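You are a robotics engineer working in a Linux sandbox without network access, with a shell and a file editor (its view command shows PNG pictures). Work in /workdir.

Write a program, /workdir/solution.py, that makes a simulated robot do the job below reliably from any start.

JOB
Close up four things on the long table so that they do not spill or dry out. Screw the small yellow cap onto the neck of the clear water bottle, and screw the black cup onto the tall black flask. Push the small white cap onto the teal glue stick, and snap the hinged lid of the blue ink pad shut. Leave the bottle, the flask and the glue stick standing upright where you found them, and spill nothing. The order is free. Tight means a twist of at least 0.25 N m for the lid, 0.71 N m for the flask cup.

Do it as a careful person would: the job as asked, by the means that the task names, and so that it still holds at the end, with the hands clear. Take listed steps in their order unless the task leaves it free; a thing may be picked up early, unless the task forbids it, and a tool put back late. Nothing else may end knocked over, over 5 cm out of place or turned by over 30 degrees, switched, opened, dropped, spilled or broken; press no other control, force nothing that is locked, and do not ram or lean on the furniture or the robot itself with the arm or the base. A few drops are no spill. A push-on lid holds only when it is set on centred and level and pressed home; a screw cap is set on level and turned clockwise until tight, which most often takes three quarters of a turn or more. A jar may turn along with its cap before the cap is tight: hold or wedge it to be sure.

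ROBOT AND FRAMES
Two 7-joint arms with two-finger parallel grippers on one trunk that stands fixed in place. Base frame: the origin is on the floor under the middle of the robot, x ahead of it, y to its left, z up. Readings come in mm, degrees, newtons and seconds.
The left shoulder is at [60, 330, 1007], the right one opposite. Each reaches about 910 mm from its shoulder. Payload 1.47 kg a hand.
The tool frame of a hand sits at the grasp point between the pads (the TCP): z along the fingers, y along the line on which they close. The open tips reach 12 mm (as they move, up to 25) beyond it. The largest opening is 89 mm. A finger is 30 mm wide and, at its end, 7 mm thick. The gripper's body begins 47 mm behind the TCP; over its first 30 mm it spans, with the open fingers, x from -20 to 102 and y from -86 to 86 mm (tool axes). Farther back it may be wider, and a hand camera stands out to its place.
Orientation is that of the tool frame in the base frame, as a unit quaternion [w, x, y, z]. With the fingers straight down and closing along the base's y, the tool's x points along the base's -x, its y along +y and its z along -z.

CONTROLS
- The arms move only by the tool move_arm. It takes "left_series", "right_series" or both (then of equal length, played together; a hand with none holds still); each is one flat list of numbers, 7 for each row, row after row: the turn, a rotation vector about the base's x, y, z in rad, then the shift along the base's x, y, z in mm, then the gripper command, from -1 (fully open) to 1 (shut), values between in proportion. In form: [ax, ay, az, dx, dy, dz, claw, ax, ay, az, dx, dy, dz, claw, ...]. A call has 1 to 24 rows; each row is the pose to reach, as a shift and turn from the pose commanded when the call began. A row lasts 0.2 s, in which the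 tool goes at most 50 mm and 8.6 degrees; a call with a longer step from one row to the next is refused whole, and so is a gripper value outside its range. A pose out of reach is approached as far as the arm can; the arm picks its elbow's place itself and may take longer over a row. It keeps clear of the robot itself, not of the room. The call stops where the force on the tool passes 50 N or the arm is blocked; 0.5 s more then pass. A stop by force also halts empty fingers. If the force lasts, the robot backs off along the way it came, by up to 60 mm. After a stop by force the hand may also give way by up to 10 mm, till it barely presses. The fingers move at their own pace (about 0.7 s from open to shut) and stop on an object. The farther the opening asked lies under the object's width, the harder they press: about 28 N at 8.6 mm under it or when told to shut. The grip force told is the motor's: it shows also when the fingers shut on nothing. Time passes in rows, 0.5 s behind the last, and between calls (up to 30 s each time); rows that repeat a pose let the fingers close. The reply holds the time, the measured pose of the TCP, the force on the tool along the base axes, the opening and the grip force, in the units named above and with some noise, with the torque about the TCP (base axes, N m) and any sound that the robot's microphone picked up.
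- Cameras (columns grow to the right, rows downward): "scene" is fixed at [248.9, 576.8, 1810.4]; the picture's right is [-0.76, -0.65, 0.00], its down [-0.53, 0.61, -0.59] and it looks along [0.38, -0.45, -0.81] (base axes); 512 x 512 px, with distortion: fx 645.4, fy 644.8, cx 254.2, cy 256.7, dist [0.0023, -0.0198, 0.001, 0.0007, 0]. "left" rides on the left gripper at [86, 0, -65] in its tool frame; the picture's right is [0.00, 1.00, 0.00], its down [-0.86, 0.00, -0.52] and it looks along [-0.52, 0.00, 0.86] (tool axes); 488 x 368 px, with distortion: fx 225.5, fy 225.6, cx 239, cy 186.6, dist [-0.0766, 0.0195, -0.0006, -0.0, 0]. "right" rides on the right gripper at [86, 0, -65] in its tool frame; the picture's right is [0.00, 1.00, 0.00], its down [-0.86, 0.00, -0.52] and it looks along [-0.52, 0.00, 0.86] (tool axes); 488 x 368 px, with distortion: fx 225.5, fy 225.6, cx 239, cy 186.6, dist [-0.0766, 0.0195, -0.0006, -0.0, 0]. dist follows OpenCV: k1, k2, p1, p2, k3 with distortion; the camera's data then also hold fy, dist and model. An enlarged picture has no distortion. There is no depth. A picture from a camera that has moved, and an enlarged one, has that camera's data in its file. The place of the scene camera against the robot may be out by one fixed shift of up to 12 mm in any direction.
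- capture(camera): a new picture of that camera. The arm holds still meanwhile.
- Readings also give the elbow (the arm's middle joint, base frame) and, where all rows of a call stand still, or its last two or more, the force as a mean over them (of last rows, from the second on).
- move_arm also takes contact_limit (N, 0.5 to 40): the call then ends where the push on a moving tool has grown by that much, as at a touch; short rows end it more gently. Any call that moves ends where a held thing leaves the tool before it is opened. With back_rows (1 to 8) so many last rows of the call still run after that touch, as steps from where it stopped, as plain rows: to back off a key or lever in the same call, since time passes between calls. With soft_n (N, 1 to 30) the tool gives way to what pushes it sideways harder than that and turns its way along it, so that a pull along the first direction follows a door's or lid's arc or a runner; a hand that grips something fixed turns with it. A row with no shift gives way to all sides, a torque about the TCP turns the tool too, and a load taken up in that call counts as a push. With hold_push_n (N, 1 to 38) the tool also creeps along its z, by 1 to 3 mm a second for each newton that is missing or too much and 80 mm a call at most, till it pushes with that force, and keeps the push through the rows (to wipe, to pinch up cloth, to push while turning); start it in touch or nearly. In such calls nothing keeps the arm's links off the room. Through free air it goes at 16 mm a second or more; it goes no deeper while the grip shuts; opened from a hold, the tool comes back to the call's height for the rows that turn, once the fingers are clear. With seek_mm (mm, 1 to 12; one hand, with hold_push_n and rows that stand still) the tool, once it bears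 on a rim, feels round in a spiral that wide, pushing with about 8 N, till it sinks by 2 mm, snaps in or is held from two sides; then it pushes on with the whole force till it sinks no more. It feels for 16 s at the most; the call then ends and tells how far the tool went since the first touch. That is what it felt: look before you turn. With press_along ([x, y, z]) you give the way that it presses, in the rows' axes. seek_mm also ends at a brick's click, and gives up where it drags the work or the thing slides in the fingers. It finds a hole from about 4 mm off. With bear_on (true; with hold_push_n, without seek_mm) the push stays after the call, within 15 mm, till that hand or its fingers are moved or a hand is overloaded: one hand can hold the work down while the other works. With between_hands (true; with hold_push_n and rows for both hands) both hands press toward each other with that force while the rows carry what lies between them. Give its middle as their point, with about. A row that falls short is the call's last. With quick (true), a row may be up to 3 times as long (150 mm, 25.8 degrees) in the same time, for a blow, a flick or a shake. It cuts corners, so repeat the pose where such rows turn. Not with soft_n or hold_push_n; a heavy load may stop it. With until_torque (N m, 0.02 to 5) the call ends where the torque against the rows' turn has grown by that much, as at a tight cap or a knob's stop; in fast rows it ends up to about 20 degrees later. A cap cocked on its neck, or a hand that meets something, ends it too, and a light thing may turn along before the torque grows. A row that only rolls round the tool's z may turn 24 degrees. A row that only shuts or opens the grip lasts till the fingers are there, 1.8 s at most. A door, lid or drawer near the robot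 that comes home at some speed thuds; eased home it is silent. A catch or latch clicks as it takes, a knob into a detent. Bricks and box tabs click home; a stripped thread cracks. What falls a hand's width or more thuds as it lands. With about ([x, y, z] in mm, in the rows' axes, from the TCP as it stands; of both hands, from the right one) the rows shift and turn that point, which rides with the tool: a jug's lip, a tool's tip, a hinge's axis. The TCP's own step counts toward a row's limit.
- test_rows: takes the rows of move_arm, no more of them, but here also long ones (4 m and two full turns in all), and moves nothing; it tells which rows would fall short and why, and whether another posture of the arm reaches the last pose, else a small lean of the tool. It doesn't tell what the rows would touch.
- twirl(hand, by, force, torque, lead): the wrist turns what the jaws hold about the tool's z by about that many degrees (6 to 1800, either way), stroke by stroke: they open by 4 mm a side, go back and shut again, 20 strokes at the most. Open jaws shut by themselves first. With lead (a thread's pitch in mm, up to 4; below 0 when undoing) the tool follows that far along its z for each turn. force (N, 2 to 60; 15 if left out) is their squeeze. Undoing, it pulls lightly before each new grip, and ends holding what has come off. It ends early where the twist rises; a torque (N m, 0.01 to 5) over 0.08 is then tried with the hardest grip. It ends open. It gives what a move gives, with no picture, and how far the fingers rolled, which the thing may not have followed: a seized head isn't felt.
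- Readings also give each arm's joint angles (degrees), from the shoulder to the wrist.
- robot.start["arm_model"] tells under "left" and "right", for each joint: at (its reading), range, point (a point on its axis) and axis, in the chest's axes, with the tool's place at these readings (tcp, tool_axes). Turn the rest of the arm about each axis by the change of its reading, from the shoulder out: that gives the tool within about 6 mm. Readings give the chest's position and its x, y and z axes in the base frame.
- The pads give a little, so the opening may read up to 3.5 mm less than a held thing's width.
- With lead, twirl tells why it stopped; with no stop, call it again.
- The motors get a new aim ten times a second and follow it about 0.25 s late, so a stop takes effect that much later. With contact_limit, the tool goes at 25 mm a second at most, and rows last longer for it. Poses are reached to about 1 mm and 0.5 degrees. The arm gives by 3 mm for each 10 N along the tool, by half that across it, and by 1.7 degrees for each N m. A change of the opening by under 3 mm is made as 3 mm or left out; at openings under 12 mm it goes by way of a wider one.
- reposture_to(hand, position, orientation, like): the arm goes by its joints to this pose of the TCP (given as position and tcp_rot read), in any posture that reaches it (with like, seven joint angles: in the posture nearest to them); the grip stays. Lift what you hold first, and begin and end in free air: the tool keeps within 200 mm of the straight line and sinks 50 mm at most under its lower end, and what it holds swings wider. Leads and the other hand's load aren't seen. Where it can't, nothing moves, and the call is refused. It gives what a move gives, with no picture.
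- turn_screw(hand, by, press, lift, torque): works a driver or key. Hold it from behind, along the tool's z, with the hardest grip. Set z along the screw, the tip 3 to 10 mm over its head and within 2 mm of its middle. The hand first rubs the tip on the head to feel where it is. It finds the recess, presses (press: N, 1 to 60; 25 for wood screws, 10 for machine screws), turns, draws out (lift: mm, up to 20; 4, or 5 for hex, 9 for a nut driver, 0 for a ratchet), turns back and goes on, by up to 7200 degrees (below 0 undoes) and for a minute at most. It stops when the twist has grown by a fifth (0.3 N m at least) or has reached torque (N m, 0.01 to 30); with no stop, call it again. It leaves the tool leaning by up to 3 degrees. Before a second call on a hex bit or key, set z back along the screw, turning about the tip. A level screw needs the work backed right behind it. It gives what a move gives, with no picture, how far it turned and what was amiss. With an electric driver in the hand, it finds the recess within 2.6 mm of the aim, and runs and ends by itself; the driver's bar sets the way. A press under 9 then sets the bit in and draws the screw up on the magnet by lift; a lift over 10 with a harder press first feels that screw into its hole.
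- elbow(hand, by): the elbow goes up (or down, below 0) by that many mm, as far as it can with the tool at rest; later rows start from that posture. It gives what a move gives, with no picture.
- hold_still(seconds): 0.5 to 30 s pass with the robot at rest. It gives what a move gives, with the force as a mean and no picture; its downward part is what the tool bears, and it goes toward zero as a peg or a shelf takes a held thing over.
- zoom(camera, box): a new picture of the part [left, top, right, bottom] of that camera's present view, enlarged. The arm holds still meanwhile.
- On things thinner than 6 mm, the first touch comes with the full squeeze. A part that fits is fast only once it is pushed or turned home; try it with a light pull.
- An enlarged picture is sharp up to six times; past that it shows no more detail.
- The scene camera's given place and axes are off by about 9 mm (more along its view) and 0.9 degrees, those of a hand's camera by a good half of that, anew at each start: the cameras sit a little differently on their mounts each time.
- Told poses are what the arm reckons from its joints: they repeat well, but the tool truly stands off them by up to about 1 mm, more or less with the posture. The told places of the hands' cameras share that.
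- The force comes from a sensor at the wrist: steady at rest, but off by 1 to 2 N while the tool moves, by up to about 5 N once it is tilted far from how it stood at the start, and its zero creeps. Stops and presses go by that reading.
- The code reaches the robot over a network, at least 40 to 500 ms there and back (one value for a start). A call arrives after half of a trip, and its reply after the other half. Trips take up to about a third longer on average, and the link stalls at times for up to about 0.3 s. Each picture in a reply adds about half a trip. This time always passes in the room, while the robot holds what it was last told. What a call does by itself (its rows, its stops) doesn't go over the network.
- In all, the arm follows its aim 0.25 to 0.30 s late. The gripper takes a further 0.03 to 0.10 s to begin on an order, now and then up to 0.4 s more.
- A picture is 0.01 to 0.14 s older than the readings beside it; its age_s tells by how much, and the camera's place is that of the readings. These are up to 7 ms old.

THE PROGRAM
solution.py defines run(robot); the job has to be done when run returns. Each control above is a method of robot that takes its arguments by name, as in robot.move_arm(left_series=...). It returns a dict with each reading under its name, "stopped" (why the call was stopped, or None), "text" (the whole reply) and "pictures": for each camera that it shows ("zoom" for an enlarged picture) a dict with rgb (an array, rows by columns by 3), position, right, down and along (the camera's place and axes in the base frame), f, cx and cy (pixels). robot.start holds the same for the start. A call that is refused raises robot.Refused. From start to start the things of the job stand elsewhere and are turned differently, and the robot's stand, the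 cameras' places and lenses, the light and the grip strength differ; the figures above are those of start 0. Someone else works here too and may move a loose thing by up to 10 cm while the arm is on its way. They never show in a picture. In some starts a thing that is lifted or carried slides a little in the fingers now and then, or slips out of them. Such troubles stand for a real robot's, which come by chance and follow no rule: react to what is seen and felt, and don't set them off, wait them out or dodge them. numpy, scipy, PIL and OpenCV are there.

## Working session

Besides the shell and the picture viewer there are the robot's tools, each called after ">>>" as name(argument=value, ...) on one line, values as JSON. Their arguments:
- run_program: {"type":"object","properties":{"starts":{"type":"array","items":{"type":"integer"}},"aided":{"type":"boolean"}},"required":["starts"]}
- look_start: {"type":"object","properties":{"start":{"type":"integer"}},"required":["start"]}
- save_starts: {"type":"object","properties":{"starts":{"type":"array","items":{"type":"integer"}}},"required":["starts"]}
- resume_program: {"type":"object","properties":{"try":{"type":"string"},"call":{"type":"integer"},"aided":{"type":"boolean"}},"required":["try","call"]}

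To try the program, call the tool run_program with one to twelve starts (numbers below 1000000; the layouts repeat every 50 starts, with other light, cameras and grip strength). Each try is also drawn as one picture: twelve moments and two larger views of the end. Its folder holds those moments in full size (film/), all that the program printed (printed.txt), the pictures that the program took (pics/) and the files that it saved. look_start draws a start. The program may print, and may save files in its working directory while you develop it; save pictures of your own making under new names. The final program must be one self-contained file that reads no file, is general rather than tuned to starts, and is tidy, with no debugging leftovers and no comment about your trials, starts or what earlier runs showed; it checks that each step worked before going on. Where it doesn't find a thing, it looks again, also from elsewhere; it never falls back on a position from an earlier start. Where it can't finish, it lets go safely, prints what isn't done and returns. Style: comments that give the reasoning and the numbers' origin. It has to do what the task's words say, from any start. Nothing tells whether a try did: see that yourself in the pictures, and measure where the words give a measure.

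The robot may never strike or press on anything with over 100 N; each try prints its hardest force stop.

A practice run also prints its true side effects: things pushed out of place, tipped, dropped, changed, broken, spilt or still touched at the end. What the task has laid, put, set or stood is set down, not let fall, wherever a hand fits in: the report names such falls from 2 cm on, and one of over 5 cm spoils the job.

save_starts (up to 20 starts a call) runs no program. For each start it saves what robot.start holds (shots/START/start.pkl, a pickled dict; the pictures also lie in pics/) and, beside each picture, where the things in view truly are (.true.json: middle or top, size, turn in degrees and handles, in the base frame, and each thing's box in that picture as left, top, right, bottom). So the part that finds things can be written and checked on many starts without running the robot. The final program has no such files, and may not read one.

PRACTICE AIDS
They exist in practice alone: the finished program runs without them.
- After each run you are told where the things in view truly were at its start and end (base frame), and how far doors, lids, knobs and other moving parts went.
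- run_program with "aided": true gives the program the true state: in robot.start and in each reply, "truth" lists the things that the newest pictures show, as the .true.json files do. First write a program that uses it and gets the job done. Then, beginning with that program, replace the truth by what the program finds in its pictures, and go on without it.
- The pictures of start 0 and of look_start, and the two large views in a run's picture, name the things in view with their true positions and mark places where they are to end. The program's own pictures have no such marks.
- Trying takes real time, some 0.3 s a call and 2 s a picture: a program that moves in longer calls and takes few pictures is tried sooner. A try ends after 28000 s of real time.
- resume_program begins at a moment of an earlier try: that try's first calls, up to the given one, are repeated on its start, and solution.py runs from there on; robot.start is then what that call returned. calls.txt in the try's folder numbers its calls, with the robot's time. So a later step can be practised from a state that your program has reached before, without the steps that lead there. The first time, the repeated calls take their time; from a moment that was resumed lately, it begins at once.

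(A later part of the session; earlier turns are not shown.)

```bash
cd /workdir && cat dev/p2_move.py dev/p3_job.py
```

```text
# ------------------------------------------------------------------------------------------------------------ moving
# A pose is (x, y, z, yaw, tilt, roll) of the TCP. With no tilt the fingers point down and the camera is on the side
# that the yaw points to; a tilt raises the fingertips toward that side; the roll is about the fingers.

OPEN = 88.7  # The widest opening.
HIGH = 1090.0  # From here on the hand passes over everything: the capped flask ends at 985.


class Trouble(Exception):
    """A step did not go as it should."""


def orientation(pose):
    """The tool's axes at a pose, as columns."""
    angles = np.asarray(pose, float)[..., 3:] * (1, -1, 1)
    return Rotation.from_euler("ZYZ", angles, degrees=True).as_matrix() * (1, -1, -1)


def outward(pose):
    """The level direction of a pose's yaw."""
    return np.array([np.cos(np.radians(pose[3])), np.sin(np.radians(pose[3])), 0])


def shifted(pose, shift):
    return pose + np.r_[shift, 0, 0, 0]


def turned(pose, yaw):
    return pose + (0, 0, 0, yaw, 0, 0)


def backed(pose, distance):
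    """The pose drawn back along the fingers."""
    return shifted(pose, -distance * orientation(pose)[:, 2])


def between(a, b, step, turn_step):
    """Poses from a (left out) to b, at most this many mm and degrees apart."""
    count = max(np.linalg.norm((b - a)[:3]) / step, np.abs((b - a)[3:]).sum() / turn_step)
    return np.linspace(a, b, int(count) + 2)[1:]


def fingertip(gap):
    """How far the tips reach past the TCP. They swing on 55 mm links, from 12 mm when open to 25 mm."""
    return np.sqrt(55 ** 2 - (gap / 2 - 8.9) ** 2) - 30


def hand_balls(gap):
    """Balls (x, y, z, radius) in the tool frame that cover fingers, links, gripper body, wrist and camera."""
    tip, side = fingertip(gap), gap / 2
    half = [(x, side + 3.5, tip - z, 5) for x in (-11, 0, 11) for z in (4, 14, 24, 34)]
    half += [(0, side + 13, tip - 46, 17), (0, side + 26, tip - 62, 17), (0, side / 2 + 30, -75, 19),
             (0, 20, -67, 20), (0, 18, -110, 39)]
    middle = [(0, 0, -150, 48), (0, 0, -195, 48), (0, 0, -245, 55), (-50, 0, -105, 30),
              (86, 0, -65, 23), (55, 0, -95, 22)]
    return np.concatenate([half, np.multiply(half, (1, -1, 1, 1)), middle])


def place_balls(balls, poses):
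    """The tool's balls at all these poses, in the base frame."""
    centres = poses[:, None, :3] + balls[:, :3] @ np.swapaxes(orientation(poses), 1, 2)
    return np.c_[centres.reshape(-1, 3), np.tile(balls[:, 3], len(poses))]


def room(balls, posts):
    """The least gap between balls and posts, which are upright cylinders (x, y, radius, low, high)."""
    x, y, radius, low, high = posts.T
    beside = np.hypot(balls[:, :1] - x, balls[:, 1:2] - y) - radius
    over = np.maximum(balls[:, 2:3] - high, low - balls[:, 2:3])
    return (np.hypot(np.maximum(beside, 0), np.maximum(over, 0)) - balls[:, 3:]).min()


def clearance(chain, balls, posts):
    """The least gap along a chain of poses."""
    poses = np.concatenate([chain[:1]] + [between(a, b, 12, 12) for a, b in zip(chain, chain[1:])])
    return room(place_balls(balls, poses), posts)


class Arm:
    """One arm: its model for planning, its last readings, its moves and its camera."""

    def __init__(self, robot, hand):
        self.robot, self.hand = robot, hand
        self.side = 1 if hand == "left" else -1
        model = robot.start["arm_model"][hand]
        chest, axes = np.array(robot.start["chest position"]), np.array(robot.start["chest axes"])
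        self.zero, self.limits = np.array(model["at"]), np.array(model["range"])
        self.pivots, self.hinges = chest + model["point"] @ axes, unit(model["axis"] @ axes)
        self.tool = chest + model["tcp"] @ axes, (model["tool_axes"] @ axes).T
        self.shoulder = self.pivots[0]
        self.mount = CAMERA_AT, CAMERA_AXES
        self.claw, self.parked = -1.0, False
        self.load, self.unladen = None, 0.0  # What the hand holds, and the upward force read before it took that.
        self.read(robot.start)
        self.angles = np.array([np.degrees(np.arctan2(self.axes[1, 0], self.axes[0, 0])), 0, 0])

    def forward(self, joints):
        """The TCP, the tool's axes, and a point and the axis of each joint, at these joint angles."""
        spin, shift, pivots, hinges = np.eye(3), np.zeros(3), [], []
        for step, pivot, hinge in zip(turn(self.hinges * (joints - self.zero)[:, None]), self.pivots, self.hinges):
            pivots.append(spin @ pivot + shift)
            hinges.append(spin @ hinge)
            shift, spin = shift + spin @ (pivot - step @ pivot), spin @ step
        return spin @ self.tool[0] + shift, spin @ self.tool[1], np.array(pivots), np.array(hinges)

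    def inverse(self, pose, joints):
        """Joint angles near the given ones that reach a pose 8 degrees clear of their limits, or None.

        This is damped least squares, in which 300 mm count like one radian.
        """
        goal = orientation(pose)
        for _ in range(50):
            tcp, axes, pivots, hinges = self.forward(joints)
            error = np.r_[(pose[:3] - tcp) / 300, Rotation.from_matrix(goal @ axes.T).as_rotvec()]
            size = np.linalg.norm(error)
            if size < 2e-3:
                return joints
            jacobian = np.r_[np.cross(hinges, tcp - pivots).T / 300, hinges.T]
            step = jacobian.T @ np.linalg.solve(jacobian @ jacobian.T + 0.003 * np.eye(6), error * min(1, 0.4 / size))
            joints = np.clip(joints + np.degrees(step), self.limits[:, 0] + 8, self.limits[:, 1] - 8)
        return None

    def bearing(self, point):
        """The yaw that points from the shoulder to a point."""
        return np.degrees(np.arctan2(point[1] - self.shoulder[1], point[0] - self.shoulder[0]))

    def stretch(self, pose):
        """From the shoulder to the wrist joint, which lies 247 behind the TCP and 76 aside. The arm spans about 640."""
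        along = orientation(pose)[:, 2]
        reach = pose[:3] - 247 * along - self.shoulder
        return np.hypot(reach @ along, np.linalg.norm(np.cross(reach, along)) - 76)

    def above(self, pose, level=HIGH):
        """The pose raised to a level, and drawn toward the shoulder if it is out of reach up there."""
        pose = np.r_[pose[:2], max(pose[2], level), pose[3:]]
        inward = unit((self.shoulder - pose[:3]) * (1, 1, 0))
        for _ in range(30):
            if self.stretch(pose) < 625:
                break
            pose = shifted(pose, 10 * inward)
        return pose

    def postures(self, chain):
        """Joint angles along a chain of poses, elbow up, or None. A hand rolled over needs the forearm rolled too."""
        swing = -self.side * self.bearing(chain[0])
        wrists = [(0, 60, 0)] if abs(chain[0][5]) < 135 else [(150 * s, 35, 0) for s in (-self.side, self.side)]
        for wrist in wrists:
            found = [np.array([swing, 10, 0, 100, *wrist], float)]
            for pose in chain:
                found.append(self.inverse(pose, found[-1]))
                if found[-1] is None:
                    break
            else:
                return found[1:]
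        return None

    def forearm(self, joints):
        """Balls that cover the forearm, and the crook that it makes beside the wrist."""
        _, _, pivots, hinges = self.forward(joints)
        back = hinges[4] * np.sign(hinges[4] @ (pivots[3] - pivots[4]))
        straight = [[*(pivots[4] + d * back), 52] for d in range(0, 341, 56)]
        crook = [[*(pivots[4] + d * back + self.side * aside * hinges[5]), 44]
                 for d, aside in ((0, 62), (50, 62), (100, 42))]
        return np.array(straight + crook)

    def as_posts(self, pose, joints):
        """Hand and forearm as obstacles for the other arm."""
        balls = np.r_[place_balls(hand_balls(OPEN), pose[None]), self.forearm(joints)]
        return np.c_[balls[:, :2], balls[:, 3], balls[:, 2] - balls[:, 3], balls[:, 2] + balls[:, 3]]

    def read(self, reply):
        def get(key):
            return np.array(reply[f"{self.hand}_{key}"], float)

        self.reply, self.at = reply, get("position")
        self.axes = Rotation.from_quat(np.roll(get("tcp_rot"), -1)).as_matrix()
        self.force, self.torque = get("wrist_force"), get("wrist_torque")
        self.gap, self.joints = get("finger_gap"), get("joint angles")

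    @property
    def pose(self):
        return np.r_[self.at, self.angles]

    @property
    def eye(self):
        return self.at + self.axes @ self.mount[0]

    @property
    def sideways(self):
        """Whether the hand comes from the side, as the one that steadies a vessel does."""
        return self.angles[1] > 60

    def series(self, rows):
        return {f"{self.hand}_series": [float(v) for row in rows for v in (*row, self.claw)]}

    def rows(self, poses):
        """Poses as turns and shifts from the measured pose, so that each move also mends what the last one missed."""
        spins = Rotation.from_matrix(orientation(poses) @ self.axes.T).as_rotvec()
        return list(np.c_[spins, poses[:, :3] - self.at])

    def play(self, rows, **options):
        """Run rows and tell why they stopped, if they did.

        A first turn over a row's 8.6 degrees is split, and two more rows at the end let the lagging arm arrive.
        """
        lead = int(np.degrees(np.linalg.norm(rows[0][:3])) / 8)
        rows = list(np.linspace(np.zeros(6), rows[0], lead + 2)[1:-1]) + rows + rows[-1:] * 2
        self.read(self.robot.move_arm(**self.series(rows), **options))
        return self.reply["stopped"]

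    def follow(self, poses, **options):
        """Pass through poses, in calls that stay under 24 rows.

        A quaternion can't count whole turns, so the angles are taken from the point of the way that suits it best.
        """
        for first in range(0, len(poses), 20):
            part = poses[first:first + 20]
            passed = np.concatenate([between(a, b, 1e9, 0.25) for a, b in zip([self.pose, *part], part)])
            stopped = self.play(self.rows(part), **options)
            self.angles = passed[(orientation(passed) * self.axes).sum((1, 2)).argmax(), 3:]
            if stopped:
                return stopped
        return None

    def move(self, goal, step=35, **options):
        """Move straight, by this many mm in each row of 0.2 s; tells why it stopped, if it did."""
        return self.follow(between(self.pose, goal, step, 6.5), **options)

    def go(self, goal, step=35, within=3.0, **options):
        """Move straight and make sure of having arrived, with the load still in the hand."""
        for _ in range(3):
            stopped = self.move(goal, step, **options)
            if stopped:
                raise Trouble(stopped)
            if self.load and self.gap < 8:  # The thinnest load is 13 mm.
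                raise Trouble(f"the {self.hand} hand is empty")
            miss = np.linalg.norm(self.at - goal[:3]) + np.abs(self.angles - goal[3:]).sum() / 2
            if miss < within:
                break
        if miss > within + 3:
            raise Trouble(f"the {self.hand} arm fell short by {miss:.0f} mm")

    def check(self, chain):
        """Have the robot confirm that it can follow a chain of poses from where it is."""
        poses = np.concatenate([between(a, b, 1e9, 90) for a, b in zip([self.pose, *chain], chain)])
        text = self.robot.test_rows(**self.series(self.rows(poses[:24])))["text"]
        if "fall short" in text:
            raise Trouble(text)

    def swing(self, pose, joints):
        """Go to a pose in a chosen posture. The way isn't straight, so this is only for an empty hand, high up."""
        self.read(self.robot.reposture_to(
            hand=self.hand, position=pose[:3].tolist(), like=joints.tolist(),
            orientation=np.roll(Rotation.from_matrix(orientation(pose)).as_quat(), 1).tolist()))
        if self.reply["stopped"] or np.linalg.norm(self.at - pose[:3]) > 10:
            raise Trouble(f"the {self.hand} arm did not get there: {self.reply['stopped']}")
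        self.angles = pose[3:].copy()

    def grip(self, gap):
        self.claw = float(np.clip(1 - 2 * gap / OPEN, -1, 1))
        self.play([np.zeros(6)])

    def nudge(self, shift):
        """Shift the commanded pose. Against something firm, each mm adds about 1.5 N."""
        return self.play([np.r_[0, 0, 0, shift]])

    def feel(self):
        """Force and torque at rest, averaged over three readings."""
        readings = []
        for _ in range(3):
            self.read(self.robot.hold_still(seconds=0.5))
            readings.append([self.force, self.torque])
        return np.mean(readings, 0)

    def view(self, points=None):
        """A picture: the whole view, or the part around these points, enlarged up to the six times that are sharp.

        It is tied to the TCP's own reading, so that what is seen and where the hand goes share their errors.
        """
        if points is None:
            picture = self.robot.capture(camera=self.hand)["pictures"][self.hand]
        else:
            wide = self.robot.start["pictures"][self.hand]
            now = dict(wide, tcp=self.at, **dict(zip(("right", "down", "along"), (self.axes @ CAMERA_AXES).T)))
            pixels = View(now, self.mount).pixels(points.reshape(-1, 3))
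            size = np.array(wide["rgb"].shape[1::-1])
            half = size * np.clip((np.ptp(pixels, axis=0) / size).max(), 1 / 6, 1) / 2
            middle = np.clip((pixels.min(0) + pixels.max(0)) / 2, half, size - half)
            box = [int(round(v)) for v in (*(middle - half), *(middle + half))]
            picture = self.robot.zoom(camera=self.hand, box=box)["pictures"]["zoom"]
        return View(dict(picture, tcp=self.at), self.mount)

    def calibrate(self):
        """Find the camera's mount from two pictures, with the wrist turned toward the middle of its range between."""
        pictures = [dict(self.robot.start["pictures"][self.hand], tcp=self.at)]
        self.go(turned(self.pose, -70 * self.side * np.sign(self.joints[6])))
        pictures.append(self.view().picture)
        rough, _ = fit_fingers(pictures, self.mount, [15, 12, 18, 1.5])  # Three times the mount's stated error.
        self.mount, quality = fit_fingers(pictures, fit_floor(pictures, rough), [3, 3, 3, 0.5])
        if quality < 0.3:  # The black fingers score about 0.5.
            raise Trouble(f"the {self.hand} camera does not show its fingers")
        return [View(p, self.mount) for p in pictures]


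# ---------------------------------------------------------------------------------------------------------- planning

# How each thing is held: the TCP's height over its foot, its width there, the opening to come in with, and the tilts
# to choose from. A tilt gives reach, since it draws the wrist toward the shoulder. Vessels are carried by the top,
# where they hang upright, and with a tilt that keeps the gripper's body off their mouths.
Grip = namedtuple("Grip", "height width opening tilts")
< truncated lines 313-438 >
...       Under 30 mm of room costs extra, as do a nearly straight arm and a way in that has failed. The joint angles and
        the forearm take longer to work out, so they are checked only for the best dozen.
        """
        ranked = []
        for cost, arm, chain in options:
            stretch = max(arm.stretch(pose) for pose in chain)
            space = clearance(np.array(chain), balls, posts) if stretch < 638 else -np.inf
            if space > need:
                cost += 3 * max(0, 30 - space) + max(0, arm.stretch(chain[len(chain) // 2]) - 590)
                cost += 60 * sum(np.abs(pose - chain[0]).max() < 8 for pose in self.failed)
                ranked.append(Plan(cost, arm, chain, None))
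        for plan in sorted(ranked, key=lambda plan: plan.cost)[:12]:
            joints = plan.arm.postures(plan.chain)
            if joints and room(np.concatenate([plan.arm.forearm(q) for q in joints]), posts) > 15:
                return plan._replace(joints=joints)
        return None

    @staticmethod
    def stances(arm, point, tilts, swerves=(0, 20, 40, 60, 80, 100), roll=0):
        """(cost, pose) at a point: best with the fingers down and the yaw straight away from the shoulder."""
        for tilt, swerve in itertools.product(tilts, {s * a for a in swerves for s in (1, -1)}):
            yield 0.5 * tilt + 0.2 * abs(swerve), np.r_[point, arm.bearing(point) + swerve, tilt, roll]

    # Caps.

    def pick(self, arm, name, tilt, posts):
        shape = self.shape(name)
        point = on_table(self.place[name], grip_height(shape, tilt))
        options = [(cost, arm, [arm.above(backed(pose, 70)), backed(pose, 70), pose])
                   for cost, pose in self.stances(arm, point, [tilt])]
        return self.choose(options, hand_balls(grip_of(shape).opening), posts)

    def put(self, arm, vessel, place, tilt, posts):
        """Setting a cap on. The hand stops 62 mm short first, from where its camera sees the mouth past the cap."""
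        cap, options = CAPS[vessel], []
        for cost, seat in self.stances(arm, on_table(place, cap.home + grip_height(cap.name, tilt)), [tilt]):
            over = shifted(seat, (cap.rim - cap.home + 15) * UP)
            look = shifted(over, 20 * UP - 62 * outward(over))
            options.append((cost, arm, [arm.above(look), look, over, seat, backed(seat, 70)]))
        return self.choose(options, hand_balls(GRIPS[cap.name].opening), posts)

    def fetch(self, arms, vessel, place, posts):
        """Picking a cap up and setting it on, both with the same tilt, so that it stays level."""
        cap, plans = CAPS[vessel].name, []
        for arm, tilt in itertools.product(arms, GRIPS[cap].tilts):
            if plans and tilt > min(plan.cost for plan in plans):
                continue
            put = self.put(arm, vessel, place, tilt, np.r_[self.posts(cap, vessel), posts])
            pick = put and self.pick(arm, cap, tilt, np.r_[self.posts(cap, **{vessel: place}), posts])
            if pick:
                plans.append(Fetch(pick.cost + put.cost, pick, put))
        return cheapest(plans)

    def lifting(self, arm, start, goal, name, posts):
        """The chain for carrying a cap. It stays low as far as there is room: a cap that falls far rolls far."""
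        middle = (on_table(self.place[name], BULK[name][0][1] / 2) - start[:3]) @ orientation(start)
        balls = np.r_[hand_balls(GRIPS[name].width), [[*middle, BULK["lying " + name][0][0]]]]
        options = []
        for lift, share in itertools.product((15, 45), np.arange(0, 0.9, 0.08)):
            low = shifted(start, lift * UP)
            rise = np.r_[(low + share * (goal - low))[:2], low[2], goal[3:] if share else low[3:]]
            if share and not self.inside(rise[None, :2], 25):
                continue
            for level in (goal[2], goal[2] + 60, HIGH):
                chain = [low, rise, arm.above(rise, level), arm.above(goal, level), goal]
                options.append((0.5 * np.linalg.norm((goal - rise)[:2]) + lift + 0.5 * (level - goal[2]), arm, chain))
        need = min(17, *(clearance(pose[None], balls, posts) for pose in (start, goal))) - 2
        plan = self.choose(options, balls, posts, need)
        back = backed(start, 70)  # Failing that, out the way the hand came in, and over everything.
        return plan.chain if plan else [shifted(start, 15 * UP), back, arm.above(back), arm.above(goal), goal]

    def push_on(self):
        """Capping the glue stick or, if the cap is on already, taking hold of it to press again."""
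        if "glue" in self.capped:
            pick = cheapest(self.pick(arm, "glue", tilt, self.posts("glue"))
                            for arm in self.arms for tilt in GRIPS["capped glue"].tilts)
            return pick and Fetch(pick.cost, pick, None)
        return self.fetch(self.arms, "glue", self.place["glue"], np.zeros((0, 5)))

    def screw_on(self, vessel, place):
        """Closing a vessel at this place. The hand nearer to the cap turns it, fingers down; the other one holds."""
        cap = CAPS[vessel]
        top, holder = sorted(self.arms, key=lambda arm: np.linalg.norm(arm.shoulder[:2] - self.found[cap.name][:2]))
        seat = np.r_[on_table(place, cap.home + GRIPS[cap.name].height), top.bearing(place), 0, 0]
        if top.stretch(backed(seat, 70)) > 630:
            return None
        options = []
        for cost, pose in self.stances(holder, on_table(place, HOLD_HEIGHT), [HOLD_TILT], (0, 15, 30, 45), 180):
            pose = shifted(pose, -3 * outward(pose))  # The pads' middle is a little past the TCP.
            options.append((cost, holder, [holder.above(backed(pose, 110), HIGH + 30), backed(pose, 110), pose]))
        hold = self.choose(options, hand_balls(OPEN), self.posts(vessel), need=8)
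        if not hold:
            return None
        held_by = holder.as_posts(hold.chain[-1], hold.joints[-1])
        chain = [top.above(backed(seat, 70)), backed(seat, 70), seat, turned(seat, 150), seat, turned(seat, -150)]
        twist = self.choose([(0, top, chain)], hand_balls(OPEN), np.r_[self.posts(cap.name, vessel), held_by])
        if not twist or vessel in self.capped:
            return twist and Screw(hold.cost + twist.cost, hold, None, twist)
        fetch = self.fetch([top], vessel, place, held_by)
        return fetch and Screw(hold.cost + fetch.cost + twist.cost, hold, fetch, twist)

    # Moving vessels.

    def low_path(self, name, goal, lift):
        """A short way over the table, with up to two bends, past whatever is too tall to pass over at this lift."""
        start, radius, count = self.place[name][:2], BULK[name][0][0], 1500
        posts = self.posts(name)
        posts = posts[(posts[:, 4] > TABLE + lift - 12) | (posts[:, 3] == 0)]
        random = np.random.default_rng(0)
        bends = np.array([start, goal[:2]]) + random.normal(size=(count, 2, 2)) * random.uniform(0, 150, (count, 1, 1))
        bends[0] = np.linspace(start, goal[:2], 4)[1:3]  # The first one is straight.
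        paths = np.concatenate([np.tile(start, (count, 1, 1)), bends, np.tile(goal[:2], (count, 1, 1))], 1)
        steps = np.diff(paths, axis=1)
        points = (paths[:, :-1, None] + steps[:, :, None] * np.linspace(0, 1, 16)[:, None]).reshape(count, -1, 2)
        gaps = np.linalg.norm(points[:, :, None] - posts[:, :2], axis=-1) - posts[:, 2] - radius
        # Keep 14 mm from each post, or what there is at either end; up to 35 mm are worth a detour.
        spare = (gaps - np.minimum(np.minimum(gaps[0, 0], gaps[0, -1]) - 1, 14)).min((1, 2))
        costs = np.linalg.norm(steps, axis=-1).sum(1) + 6 * np.maximum(0, 35 - gaps.min(2)).mean(1)
        costs[(spare < 0) | ~self.inside(points, 25).all(1)] = np.inf
        if np.isinf(costs.min()):
            return None
        return paths[costs.argmin()] if costs.argmin() else paths[0, ::3]

    def carry(self, name, goal):
        """Carrying a vessel, unturned and as low as possible: 15 mm up, else over the small things, else over all."""
        shape = self.shape(name)
        grip = GRIPS[shape]
        for lift in (15, 45, 105):
            path = self.low_path(name, goal, lift)
            if path is None:
                continue
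            options = []
            for arm in self.arms:
                farthest = path[np.linalg.norm(path - arm.shoulder[:2], axis=1).argmax()]
                for cost, pose in self.stances(arm, on_table(farthest), grip.tilts, (0, 20, 40, 60)):
                    way = [np.r_[on_table(point, grip_height(shape, pose[4])), pose[3:]] for point in path]
                    chain = handling(arm, way[0], [shifted(p, lift * UP) for p in way], way[-1])
                    options.append((cost + 2 * (lift - 15), arm, chain))
            plan = self.choose(options, hand_balls(grip.opening), self.posts(name))
            if plan:
                return plan
        return None

    def bring_near(self, vessel):
        """Carrying a vessel to where it can be closed. Both hands work best some 600 mm from the farther shoulder."""
        spots, gaps = self.free_spots(vessel)
        reach = np.max([np.linalg.norm(spots[:, :2] - arm.shoulder[:2], axis=1) for arm in self.arms], 0)
        costs = 0.3 * np.linalg.norm(spots - self.place[vessel], axis=1) + np.abs(reach - 600) - np.minimum(gaps, 80)
        plans = []
        for spot in spread(spots, costs, 40, 30):
            work = self.screw_on(vessel, spot)
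            plan = work and self.carry(vessel, spot)
            if plan:
                plans.append(plan._replace(cost=plan.cost + work.cost))
            if len(plans) == 3:
                break
        return cheapest(plans)

    # Fallen caps.

    def cap_grips(self, name, place, tilts, aligned):
        """(cost, arm, pose) for taking a cap; aligned ones have the yaw along the axis of a lying cap."""
        for arm, tilt in itertools.product(self.arms, tilts):
            swerves = (place[2] + np.array([0, 180]) - arm.bearing(place) + 180) % 360 - 180
            for swerve in swerves[np.abs(swerves) < 125] if aligned else np.arange(-100, 101, 20):
                pose = cap_grip(self.shape(name), place, arm.bearing(place) + swerve, tilt)
                yield 0.2 * abs(swerve) + 0.3 * abs(tilt), arm, pose

    def quarter_turn(self, name, place, aligned):
        """Tipping a cap by a quarter turn on the spot: from upturned to lying, or from lying to standing."""
        options, shape = [], self.shape(name)
        result = name if "lying" in shape else "lying " + name
        for cost, arm, first in self.cap_grips(name, place, FLIP, aligned):
            rising = first[4] < 0  # Then the far end goes up; otherwise the near one, which is the better view.
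            if aligned and rising != (np.cos(np.radians(first[3] - place[2])) > 0):
                continue
            held = (on_table(place, BULK[shape][0][1] / 2) - first[:3]) @ orientation(first)
            last = np.r_[on_table(place, BULK[result][0][1] / 2), first[3], sum(FLIP) - first[4], 0]
            last = shifted(last, -orientation(last) @ held)
            level = np.linalg.norm(held) + BULK["lying " + name][0][0] + 8
            carried = [np.r_[on_table(pose, level), pose[3:]] for pose in (first, last)]
            options.append((cost + 30 * rising, arm, handling(arm, first, carried, last)))
        return self.choose(options, hand_balls(GRIPS[name].opening), self.posts(name), need=10)

    def move_cap(self, name, goal):
        """Carrying a cap as it rests; a lying one ends with its axis along the goal's turn."""
        shape, place = self.shape(name), self.place[name]
        options, lying = [], "lying" in shape
        for cost, arm, first in self.cap_grips(name, place, (0, 20, 40, FLIP[0]), lying):
            ahead = arm.bearing(goal)
            yaw = ahead + (goal[2] - ahead + 90) % 180 - 90 if lying else first[3] + ahead - arm.bearing(place)
            last = cap_grip(shape, goal, yaw, first[4])
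            for lift in (15, 45, 115):
                chain = handling(arm, first, [shifted(pose, lift * UP) for pose in (first, last)], last)
                options.append((cost + lift, arm, chain))
        balls = np.r_[hand_balls(GRIPS[name].opening), [[0, 0, 14, BULK["lying " + name][0][0]]]]
        return self.choose(options, balls, self.posts(name))

    def recover(self, name):
        """Righting a tipped cap, or first moving it to where there is room for that, or bringing a stray one back."""
        place, found, tipped = self.place[name], self.found[name], self.tipped(name)
        if tipped and self.inside(place[None, :2], 20):
            plan = self.quarter_turn(name, place, "lying" in self.shape(name))
            if plan:
                return plan
        spots, gaps = self.free_spots(name)
        far = np.linalg.norm((spots - found)[:, :2], axis=1)
        better = tipped | (far < np.linalg.norm((place - found)[:2]) - 40)
        for spot in spread(spots[better], (0.3 * far - np.minimum(gaps, 100))[better], 15, 60):
            site = tipped and self.quarter_turn(name, spot, False)
            plan = (site or not tipped) and self.move_cap(name, np.r_[spot[:2], site.chain[2][3] if site else 0])
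            if plan:
                return plan
        return None

    # The ink pad.

    def sweep(self, arm, aside, angles):
        """The chain by which shut fingers reach behind the lid, draw it forward until it falls, and press its front.

        The corners (behind the pad's middle, over the table) follow the lid's arc about its hinge. They are for the
        fingertips' nearest, lowest edge, and start farther back for tilted fingers, which reach over the lid.
        """
        place = self.place["pad"]
        back = turn(place[2] * UP)[:, 0]
        pose = np.r_[on_table(place) + aside * np.cross(UP, back), angles]
        axes = orientation(pose)
        half, drop = np.abs(np.array([back, UP]) @ axes[:, :2]) @ (16, 7)
        corners = [(65 + 22 * np.tan(np.radians(pose[4])), 60), (42, 66), (21, 64), (5, 57), (-8, 46), (-30, 36)]
        way = [shifted(pose, (x + half) * back + (z + drop) * UP - fingertip(0) * axes[:, 2]) for x, z in corners]
        look, press = backed(way[0], 100), shifted(way[-1], -18 * UP - (half - 7) * back)  # The shut lid is 18 high.
        return [arm.above(look), look, backed(way[0], 45), *way, shifted(press, 12 * UP), press, backed(press, 100)]

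    def snap(self):
        """Shutting the pad: best in its middle, but anywhere along the lid if something stands close."""
        options = [(cost + 0.5 * abs(aside) + 0.1 * abs(roll), arm, self.sweep(arm, aside, pose[3:]))
                   for arm, aside, roll in itertools.product(self.arms, (0, -22, 22, -42, 42), (0, 90, -90))
                   for cost, pose in self.stances(arm, on_table(self.place["pad"]), (0, 18, 32), (0, 30), roll)]
        return self.choose(options, hand_balls(0), self.posts("pad"))
```

```bash
cd /workdir && head -c 29000 dev/p4_do.py
```

```text
# ------------------------------------------------------------------------------------------------------------- doing

Step = namedtuple("Step", "cost name action plan")
WORDS = {"pad": "ink pad", "glue": "glue stick", "bottle": "water bottle", "flask": "flask",
         "yellow": "yellow cap", "white": "white cap", "cup": "black cup"}
# Survey scores from which a find is sure: about half of what each thing scores in plain view.
SURE = {"pad": 0.2, "bottle": 0.12, "flask": 0.15, "glue": 0.2, "yellow": 0.25, "white": 0.25, "cup": 0.18}
PATIENCE = 14  # Setbacks after which a thing is given up. One dropped cap can cost three.


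class Job(Planner):
    """Carries the plans out."""

    def __init__(self, robot):
        super().__init__([Arm(robot, hand) for hand in ("left", "right")])
        self.robot = robot
        self.setbacks = dict.fromkeys(WORDS, 0)
        self.screwed = dict.fromkeys(HOLD_WIDTH, 0)  # Degrees by which each screw cap has been turned.
        self.tried, self.way_back = [], []  # First poses of all plans; the way back for a cap that is being carried.

    def attempt(self, action, *arguments):
        """Do something and tell whether it worked."""
        try:
            return action(*arguments) is not False
        except (Trouble, self.robot.Refused) as trouble:
            print(f"Trouble: {trouble}")
            return False

    # Looking.

    def park(self, arm):
        """Go to where the arm is out of the other one's way, and its camera overlooks the table."""
        ahead = np.mean([place[0] for place in self.found.values()] or 600)
        pose = np.array([np.clip(ahead - 200, 340, 460), 390 * arm.side, 1230, -15 * arm.side, 38, 0.0])
        if not arm.parked:
            arm.swing(pose, arm.postures([pose])[0])
            arm.parked = True

    def glances(self):
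        """Pairs of views: from the parked hands and then, for as long as more are wanted, from other places."""
        yield [arm.view() for arm in self.arms]
        for x, y, z in ((400, 110, 1230), (540, 330, 1180)):
            views = []
            for arm in self.arms:
                parked = arm.pose
                arm.go(np.array([x, y * arm.side, z, 0, 35, 0]))
                views.append(arm.view())
                arm.go(parked)
            yield views

    def survey(self, views):
        """Find everything anew. What is missing, faint or not where it was is looked at from more places."""
        last, lay = self.place, dict(self.lie)
        loose = [cap.name for vessel, cap in CAPS.items() if vessel not in self.capped]
        for more in self.glances():
            views = views + more
            self.place, sure = {}, True
            for name in ["pad", *CAPS, *loose]:
                taken = [(place, BULK[name][0][0] + (25 if other == "pad" else BULK[other][0][0] - 8))
                         for other, place in self.place.items()]
                shapes = {self.shape(name)} | ({"standing " + name, "lying " + name} if name in self.lie else set())
                finds = [(*search(shape, views, taken, last.get(name)), shape) for shape in sorted(shapes)]
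                place, quality, shape = max(finds, key=lambda found: found[1])
                # Within a survey's error, what a close look or the hand itself has told is the better knowledge.
                same = name in last and np.linalg.norm(place[:2] - last[name][:2]) < (14 if name in self.lie else 8)
                if quality > 0.6 * SURE[name]:
                    self.place[name] = last[name] if same else place
                    if name in self.lie:
                        self.lie[name] = lay[name] if same else shape
                sure &= name in self.place and (same or quality > SURE[name] and len(views) >= 4)
            if sure:
                break
        self.found = {**self.place, **self.found}

    @staticmethod
    def close_up(arm, shape, place, span=14):
        """An enlarged view of a shape and of what lies within the span around it."""
        around = place + [(a * span, b * span, 0) for a in (1, -1) for b in (1, -1)]
        return arm.view(outline(shape, around, arm.eye))

    def locate(self, arm, name, shape):
        """Measure a thing's place to about half a mm. If it is near the picture's edge, look once more."""
        place = self.place[name]
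        for _ in range(2):
            before, view = place, self.close_up(arm, shape, place)
            place, _ = fit(shape, view, before)
            if is_there(shape, view, place) and np.linalg.norm((place - before)[:2]) < 10:
                self.place[name] = place
                return
        raise Trouble(f"the {WORDS[name]} is not where it was")

    def examine(self, arm, name):
        """Measure the place of a cap that may have fallen, and make sure that it rests as the plan supposes."""
        before, expected = self.place[name], self.shape(name)
        quality, shape, place = attitude(name, self.close_up(arm, expected, before, 30), before)
        if quality < 0.22:  # The black cup, the faintest, scores twice that.
            raise Trouble(f"the {WORDS[name]} is not where it was")
        self.lie[name], self.place[name] = shape, place
        if shape != expected or abs(place[2] - before[2]) > 25:
            raise Trouble(f"the {WORDS[name]} is {shape.split()[0]}, otherwise than it seemed")

    def looks_closed(self, arm, name):
        """Compare a thing with its open and its closed outline.

        A shut lid has to win clearly. A capped vessel shares many edges with the open one, so it must only not lose.
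        """
        shapes = ("pad", "shut pad") if name == "pad" else (f"{name} top", f"capped {name} top")
        view = self.close_up(arm, shapes[name != "pad"], self.place[name])
        (_, as_open), (_, as_closed) = (fit(shape, view, self.place[name]) for shape in shapes)
        return as_closed - as_open > (0.15 if name == "pad" else -0.12)

    def find(self, arm, name):
        """The last look from above before a thing is touched. It also notices if someone has moved it."""
        if name in self.capped - self.shut and not self.looks_closed(arm, name):
            self.capped.remove(name)
            raise Trouble(f"the {WORDS[CAPS[name].name]} is not on the {WORDS[name]}")
        if name in self.lie:
            self.examine(arm, name)
        else:
            self.locate(arm, name, self.shape(name) + " top" * (name in CAPS))

    @staticmethod
    def in_hand(arm, name, foot, upright):
        """Look at the held cap. Its foot and the base's axes are given in the tool frame, as they were at the grip."""
        curves = round_outline(OUTLINES[name], ((arm.mount[0] - foot) @ upright)[None]) @ upright.T
        expected = arm.at + (foot + curves) @ arm.axes.T
        view = arm.view(np.array([expected + d for d in np.r_[8 * np.eye(3), -8 * np.eye(3), [-22 * UP]]]))
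        return fit_held(curves, view, foot, -upright[:, 2])

    # Taking, carrying and leaving.

    def enter(self, plan, opening):
        """Bring the hand to a plan's second pose, from which it looks."""
        arm = plan.arm
        self.tried.append(plan.chain[0])
        arm.parked = False
        arm.swing(plan.chain[0], plan.joints[0])
        arm.grip(opening)
        arm.check(plan.chain[1:])
        arm.go(plan.chain[1])

    def withdraw(self, arm, level):
        """Back off along the fingers, rise and park. A hand that lies sideways is longer and hangs lower."""
        if arm.parked:
            return
        if arm.at[2] < HIGH - 10:
            arm.move(backed(arm.pose, 110 if arm.sideways else 70), 20)
        arm.go(arm.above(arm.pose, level + 30 * arm.sideways), within=10)
        arm.grip(OPEN)
        self.park(arm)

    @staticmethod
    def close_on(arm, name, width):
        """Shut the fingers and check the width between them, to within what the pads give."""
        arm.grip(0)
        if abs(arm.gap - width) > 3.5:
            gap = arm.gap
            arm.grip(min(OPEN, max(gap, width) + 22))
            raise Trouble(f"the fingers shut to {gap:.0f} mm on the {WORDS[name]}, not {width:.0f}")

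    def take(self, plan, name):
        """Grip a thing where a close look finds it. The last 45 mm are slow and end at any touch."""
        arm, grip, before = plan.arm, grip_of(self.shape(name)), self.place[name]
        self.enter(plan, grip.opening)
        self.find(arm, name)
        moved = self.place[name] - before
        pose = turned(shifted(plan.chain[2], moved * (1, 1, 0)), moved[2])
        arm.go(backed(pose, 45), 20, within=1)
        arm.go(pose, 10, within=0.8, contact_limit=8)
        arm.unladen = arm.force[2]
        self.close_on(arm, name, grip.width)
        arm.load = name

    @staticmethod
    def touch_down(arm, depth, limit=3):
        """Sink slowly until something is felt, and tell if it was. 3 N is just over a moving wrist's error."""
        return arm.move(shifted(arm.pose, -depth * UP), 2.5, contact_limit=limit)

    def let_go(self, arm):
        arm.grip(grip_of(self.shape(arm.load)).opening)
        arm.load = None

    @staticmethod
    def bear(arm, path):
        """Carry a vessel in legs of 25 mm, and feel after each that it still hangs free.

        One that has slid down in the fingers drags its foot and tips. Then the wrist bears less of its weight (4 N and
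        more) and feels a torque of about 0.5 N m. Going back half a leg leaves it within 3 degrees of upright.
        """
        before, torque, least = arm.pose, arm.torque, max(2, arm.unladen - arm.force[2] - 1.5)
        for pose in [before, *np.concatenate([between(a, b, 25, 90) for a, b in zip(path, path[1:])])]:
            arm.go(pose, 9)
            if arm.unladen - arm.force[2] < least or np.linalg.norm(arm.torque - torque) > 0.2:
                arm.go((before + pose) / 2, 5)
                raise Trouble(f"the {WORDS[arm.load]} no longer hangs free")
            before = pose

    def shift(self, plan, name):
        """Take a thing, carry it along the plan and set it down by feel."""
        arm, lifted = plan.arm, plan.chain[3:-3]
        self.take(plan, name)
        if name in CAPS:
            self.home.setdefault(name, self.place[name])
        arm.go(np.r_[arm.at[:2], lifted[0][2:]], 4)
        if name in CAPS:
            self.bear(arm, [arm.pose, *lifted[1:]])
        else:
            arm.go(lifted[1], 12)
        self.place[name] = np.r_[arm.at[:2], 0]
        if not self.touch_down(arm, arm.at[2] - plan.chain[-3][2] + 8):
            raise Trouble(f"the {WORDS[name]} did not meet the table")
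        self.let_go(arm)

    def shift_cap(self, plan, vessel):
        """Move or tip a vessel's cap, and note how that leaves it."""
        name, first, last = CAPS[vessel].name, plan.chain[2], plan.chain[-3]
        shape = self.lie.setdefault(name, "standing " + name)
        spin = orientation(last) @ orientation(first).T
        top = spin @ resting(shape, self.place[name][None])[1][0, :, 2]
        middle = last[:3] + spin @ (on_table(self.place[name], BULK[shape][0][1] / 2) - first[:3])
        self.shift(plan, name)
        self.lie[name] = f"{('upturned', 'lying', 'standing')[round(top[2]) + 1]} {name}"
        self.place[name] = np.r_[middle[:2], np.degrees(np.arctan2(top[1], top[0])) * (abs(top[2]) < 0.5)]

    def put_down(self, arm):
        """Bring what the hand still holds onto the table; a cap goes back the way it came."""
        if arm.load and arm.gap > 8:
            if self.way_back and arm.load in self.place:
                arm.go(np.r_[arm.at[:2], max(arm.at[2], self.way_back[0][2]), arm.angles], 8)
                for pose in self.way_back:
                    arm.go(pose, 20)
            self.touch_down(arm, 125)  # More than the highest lift.

    def clear_away(self):
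        """Leave everything standing and park both hands, the steadying one last, however a step has ended."""
        for arm in sorted(self.arms, key=lambda arm: arm.sideways):
            if not self.attempt(self.put_down, arm):
                self.touch_down(arm, arm.at[2] - TABLE)
            if arm.load:
                self.let_go(arm)
            elif arm.sideways:
                arm.grip(OPEN)
            for more in (0, 30, 60, 90):
                if self.attempt(self.withdraw, arm, HIGH + more):
                    break
        self.way_back = []
        if not all(arm.parked for arm in self.arms):
            raise Trouble("an arm cannot get clear")

    # Closing.

    def feel_in(self, arm, pose, cap, foot):
        """Lower a cap from 4 mm over the rim, and tell whether it went in.

        If it stops high, it has caught on one side. The torque about its foot, between a press of some 6 N and none,
        tells on which, and the next go is a step toward that side.
        """
        depth = cap.rim + 4 - cap.seated
        arm.go(shifted(pose, 11 * UP), 15)
        for _ in range(4):
            arm.go(pose, 5, within=0.5)
            if not self.touch_down(arm, depth + 8) or arm.gap < 8:
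                return False
            if pose[2] - arm.at[2] > depth - cap.slack:
                return True
            arm.nudge(-4.5 * UP)
            pressed = arm.feel()
            arm.nudge(7 * UP)
            force, torque = pressed - arm.feel()
            caught = np.cross(UP, 1000 * torque - np.cross(arm.axes @ foot, force))
            arm.go(np.r_[arm.at[:2], pose[2:]], 5)
            pose = shifted(pose, cap.step * unit(caught))
        return False

    def set_on(self, fetch, vessel):
        """Fetch a cap and set it on its vessel, level and centred. Gives the place of its foot.

        Mouth and cap are measured by the same camera from the same pose, so most of its errors cancel.
        """
        arm, cap = fetch.pick.arm, CAPS[vessel]
        self.take(fetch.pick, cap.name)
        foot, upright = (on_table(self.place[cap.name]) - arm.at) @ arm.axes * (1, 0, 1), arm.axes.T
        _, look, over, _, _ = fetch.put.chain
        holders = [other.as_posts(other.pose, other.joints) for other in self.arms if other.sideways]
        chain = self.lifting(arm, arm.pose, look, cap.name, np.concatenate([self.posts(cap.name), *holders]))
        arm.check(chain)
        for pose in chain:
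            arm.go(pose, 25 if self.way_back else 5)
            self.way_back.insert(0, pose)
        for _ in range(2):
            self.find(arm, vessel)
            held, lean = self.in_hand(arm, cap.name, foot, upright)
            pose = over + (0, 0, 0, 0, lean * (abs(lean) > 2), 0)  # A smaller lean is within the picture's error.
            pose[:3] = on_table(self.place[vessel], cap.rim + 4) - orientation(pose) @ held
            seated = self.attempt(self.feel_in, arm, pose, cap, held)
            if seated or arm.gap < 8:  # A cap lost here may have dropped into place; the next look will tell.
                self.capped.add(vessel)
                del self.place[cap.name]
                if not seated:
                    raise Trouble(f"the {WORDS[cap.name]} slipped out over the {WORDS[vessel]}")
                return arm.at + arm.axes @ held
            arm.go(np.r_[arm.at[:2], pose[2] + 11, pose[3:]], 8)
            arm.go(look, 20)
        raise Trouble(f"the {WORDS[cap.name]} does not go onto the {WORDS[vessel]}")

    @staticmethod
    def press(arm, rest, force):
        """Push down in steps of about 4 N until a snap is heard or this force is reached, then ease off.

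        Gives the lowest height, or infinity if there was neither: no catch here is as much as 8 mm deep.
        """
        start = arm.at[2]
        for _ in range(20):
            arm.nudge(-2.5 * UP)
            reached, lowest = arm.force[2] - rest, arm.at[2]
            snapped = "snap" in arm.reply.get("heard", "")
            if snapped or reached > force or start - lowest > 8:
                break
        arm.nudge(max(reached, 0) / 1.5 * UP)
        return lowest if snapped or reached > force else np.inf

    def close_glue(self, fetch, name):
        """Push the white cap on. It snaps at about 10 N, and the table backs the stick."""
        arm = fetch.pick.arm
        if fetch.put:
            self.set_on(fetch, name)
        else:
            self.take(fetch.pick, name)
        pressed = self.press(arm, arm.force[2], 28) < np.inf
        self.let_go(arm)
        self.place[name] = np.r_[arm.at[:2], 0]
        arm.go(backed(arm.pose, 70), 10)
        self.find(arm, name)
        if not pressed:
            raise Trouble("the white cap did not snap home")
        print("The white cap is pressed home on the glue stick.")
        self.shut.add(name)

    def close_pad(self, plan, name):
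        """Draw the lid forward and press it home, then check its height and its look."""
        arm, before = plan.arm, self.place[name]
        self.enter(plan, 0)
        self.find(arm, name)
        spin = turn((self.place[name] - before) * UP)
        chain = [np.r_[on_table(self.place[name]) + spin @ (pose[:3] - on_table(before)), pose[3:]]
                 for pose in plan.chain]
        arm.go(chain[2], 20)
        for pose in chain[3:-2]:
            arm.go(pose, 8, contact_limit=10)
        rest = arm.force[2]
        self.touch_down(arm, 20, 5)
        high = self.press(arm, rest, 18) - chain[-2][2]
        arm.go(chain[-1], 15)
        if not self.looks_closed(arm, name) or high > 2:
            raise Trouble("the lid of the ink pad is not pressed home")
        print("The lid of the ink pad is shut.")
        self.capped.add(name)
        self.shut.add(name)

    def steady(self, plan, vessel):
        """Take hold of a vessel from the side.

        That view tells well where it is sideways, which the fingers need, but hardly how far: the clear bottle seems
        some 7 mm farther than it is. So the distance is only checked, and kept from the survey.
        """
        arm, before = plan.arm, self.place[vessel]
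        self.enter(plan, OPEN)
        self.locate(arm, vessel, vessel + " side")
        ahead = outward(plan.chain[2])
        farther = (self.place[vessel] - before) @ ahead
        if not -8 < farther < 22:
            raise Trouble(f"the {WORDS[vessel]} is not where it was")
        self.place[vessel] = self.place[vessel] - farther * ahead
        pose = shifted(plan.chain[2], self.place[vessel] - before)
        arm.go(backed(pose, 60), 20, within=1)
        arm.go(pose, 10, within=0.8, contact_limit=6)
        self.close_on(arm, vessel, HOLD_WIDTH[vessel])

    @staticmethod
    def stroke(arm, degrees, step, push, **options):
        """Turn clockwise, pushing down so that the hand follows the thread; tells how far it turned."""
        poses = [turned(arm.pose, -a) for a in np.linspace(0, degrees, int(np.ceil(abs(degrees) / step)) + 1)[1:]]
        before = arm.angles[0]
        arm.follow(np.array(poses), hold_push_n=push, press_along=[0, 0, -1], **options)
        return before - arm.angles[0]

    def tighten(self, arm, vessel, axis):
        """Screw a cap down until the wrist, at rest, measures the twist aimed at. Gives that twist.

        Each grip starts with the wrist wound back, which allows 325 degrees; either thread takes about 300. The turn
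        is quick until the twist starts to rise and then goes in steps, because a stop by torque comes late.
        """
        cap = CAPS[vessel]
        grip, twist = GRIPS[cap.name], 0
        for _ in range(5):
            sunk = (cap.seated - cap.home) * min(self.screwed[vessel] / 300, 1)
            pose = np.r_[on_table(axis, cap.seated - sunk + grip.height), arm.bearing(axis), 0, 0]
            arm.go(pose)
            arm.go(turned(pose, 163 - arm.side * arm.joints[6]), within=0.6)
            rest = arm.feel()[1, 2]
            self.close_on(arm, cap.name, grip.width)
            arm.load, left, push = cap.name, 325, 5
            while left > 12 and twist < 0.25 * cap.aim:
                left -= self.stroke(arm, min(left, 120), 6, push, until_torque=0.3 * cap.aim)
                twist = max(abs(arm.torque[2] - rest), 0.3 * cap.aim * bool(arm.reply["stopped"]))
            for _ in range(12):
                if left < 0:
                    break
                left -= self.stroke(arm, np.clip((cap.aim - twist) / cap.stiffness / 2 + 1, 2, 10), 2, push)
                before, twist = twist, arm.torque[2] - rest
                if twist > cap.aim:
                    break
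                if twist < before + 0.02:  # No gain: bear down harder, as one does when the fingers slip.
                    push = min(push + 5, 20)
            self.screwed[vessel] += 325 - left
            if twist > cap.tight and self.screwed[vessel] < 150:  # Firm after half the thread means cocked, not tight.
                print(f"The {WORDS[cap.name]} binds too early: turning it back.")
                self.screwed[vessel] += self.stroke(arm, left - 325, 5, 2)
                twist = 0
            self.let_go(arm)
            arm.nudge(push / 1.3 * UP)  # Take back what the push had bent the arm by.
            if twist > 1.1 * cap.tight:
                return twist
        raise Trouble(f"the {WORDS[cap.name]} does not get tight")

    def close_screw(self, plan, vessel):
        """Steady a vessel with one hand; with the other, set its cap on unless it is there already, and tighten it."""
        arm, cap = plan.twist.arm, CAPS[vessel]
        self.steady(plan.hold, vessel)
        if plan.fetch:
            axis = self.set_on(plan.fetch, vessel)
            self.let_go(arm)
        else:
            self.enter(plan.twist, GRIPS[cap.name].opening)
            self.find(arm, vessel)
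            axis = self.place[vessel]
            arm.go(np.r_[axis[:2], arm.pose[2:]])
        twist = self.tighten(arm, vessel, axis)
        print(f"The {WORDS[cap.name]} is on the {WORDS[vessel]}, tight with {twist:.2f} N m.")
        self.shut.add(vessel)

    # Deciding what comes next.

    def wanted(self, name):
        """Whether a thing is still to be closed, and all that it takes has been found."""
        ready = name == "pad" or name in self.capped or CAPS[name].name in self.place
        return name in self.place and ready and name not in self.shut and self.setbacks[name] < PATIENCE

    def closing(self, name):
        """The next step toward closing a thing: closing it, else bringing it near, else recovering its cap."""
        if not self.wanted(name):
            return None
        if name == "pad":
            plan = self.snap()
            return plan and Step(plan.cost, name, self.close_pad, plan)
        cap = CAPS[name].name
        if cap not in self.place or not self.tipped(cap):
            here = self.push_on() if name == "glue" else self.screw_on(name, self.place[name])
            # Screwing costs up to 130 with all the room it needs; then moving the vessel can gain nothing.
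            stays = name == "glue" or here and (here.cost < 130 or name in self.home)
            plan = cheapest([here, None if stays else self.bring_near(name)])
            if plan:
                action = self.shift if plan is not here else self.close_glue if name == "glue" else self.close_screw
                return Step(plan.cost, name, action, plan)
        plan = cap in self.place and self.recover(cap)
        return Step(plan.cost, name, self.shift_cap, plan) if plan else None

    def supposing(self, vessel, place, name):
        """What the next step for a thing would cost if a vessel stood at this place."""
        now, self.place[vessel] = self.place[vessel], place
        step = self.closing(name)
        self.place[vessel] = now
        return step.cost if step else np.inf

    def moving(self, vessel, place):
        """The step of carrying a vessel. It outlasts the patience for closing, so that the vessel still goes back."""
        plan = self.setbacks[vessel] < PATIENCE + 6 and self.carry(vessel, place)
        return plan and Step(plan.cost, vessel, self.shift, plan)

    def with_room(self, name):
        """The next step for a thing that is hemmed in: moving a tall neighbour away, if that helps enough."""
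        step = self.closing(name)
        cost = step.cost if step else np.inf
        if not self.wanted(name) or cost < 120 or step and name in HOLD_WIDTH:
            return step
        needs = [self.place[n] for n in (name, name in CAPS and CAPS[name].name) if n in self.place]
        for vessel in [v for v in HOLD_WIDTH if v in self.place and v != name]:
            spots, gaps = self.free_spots(vessel)
            far = np.min([np.linalg.norm(spots - need, axis=1) for need in needs], 0)
            way = np.linalg.norm(spots - self.place[vessel], axis=1)
            for spot in spread(spots, 0.3 * way - np.minimum(far, 260) - np.minimum(gaps, 80), 3, 80):
                aside = self.supposing(vessel, spot, name) + 70 < cost and self.moving(vessel, spot)
                if aside:
                    self.setbacks[name] += 1
                    return aside
        return step

    def next_step(self):
        """What to do now, or None.

        The pad and the glue stick come first if they are in the open, which makes room. While a vessel is away from
        its place, it is closed, and so is whatever it would be in the way of; then it goes back. The rest follows.
        """
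        small = cheapest(map(self.closing, ("pad", "glue")))
        if small and small.cost < 55:
            return small
        away = [(vessel, home) for vessel, home in self.home.items() if vessel in self.place]
        for vessel, home in away:
            for name in sorted(("pad", *CAPS), key=vessel.__ne__):
                step = self.closing(name)
                slack = 100 if name in HOLD_WIDTH else 5  # Having two vessels away at once must gain much.
                if step and (name == vessel or step.cost + slack < self.supposing(vessel, home, name)):
                    return step
        steps = itertools.chain(itertools.starmap(self.moving, reversed(away)),
                                map(self.closing, HOLD_WIDTH), map(self.with_room, ("pad", *CAPS)))
        return next(filter(None, steps), None)

    def work(self):
        views = [view for arm in self.arms for view in arm.calibrate()]
        self.clear_away()
        for _ in range(80):  # With no setback, the job takes four to ten steps.
            self.survey(views)
            views = []
            self.home = {vessel: home for vessel, home in self.home.items()
                         if vessel not in self.place or np.linalg.norm(self.place[vessel] - home) > 15}
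            step = self.next_step()
            if step is None:
                return
            if not self.attempt(step.action, step.plan, step.name):
                self.setbacks[step.name] += 1
                self.failed += self.tried[-1:]
                if step.name in CAPS:  # From now on, its cap isn't taken to be standing without a look.
                    self.lie.setdefault(CAPS[step.name].name, "standing " + CAPS[step.name].name)
            self.clear_away()


def run(robot):
    job = Job(robot)
    job.attempt(job.work)
    undone = [f"the {WORDS[name]} is not closed" for name in ("pad", *CAPS) if name not in job.shut]
    undone += [f"the {WORDS[name]} is not seen standing" for name in CAPS if name not in job.place]
    undone += [f"the {WORDS[name]} is not back in its place" for name in job.home]
    print("Not done: " + "; ".join(undone) + "." if undone else "All four are closed and in their places.")
```

```bash
cd /workdir && tail -c +29001 dev/p4_do.py
```

```text
(no output)
```

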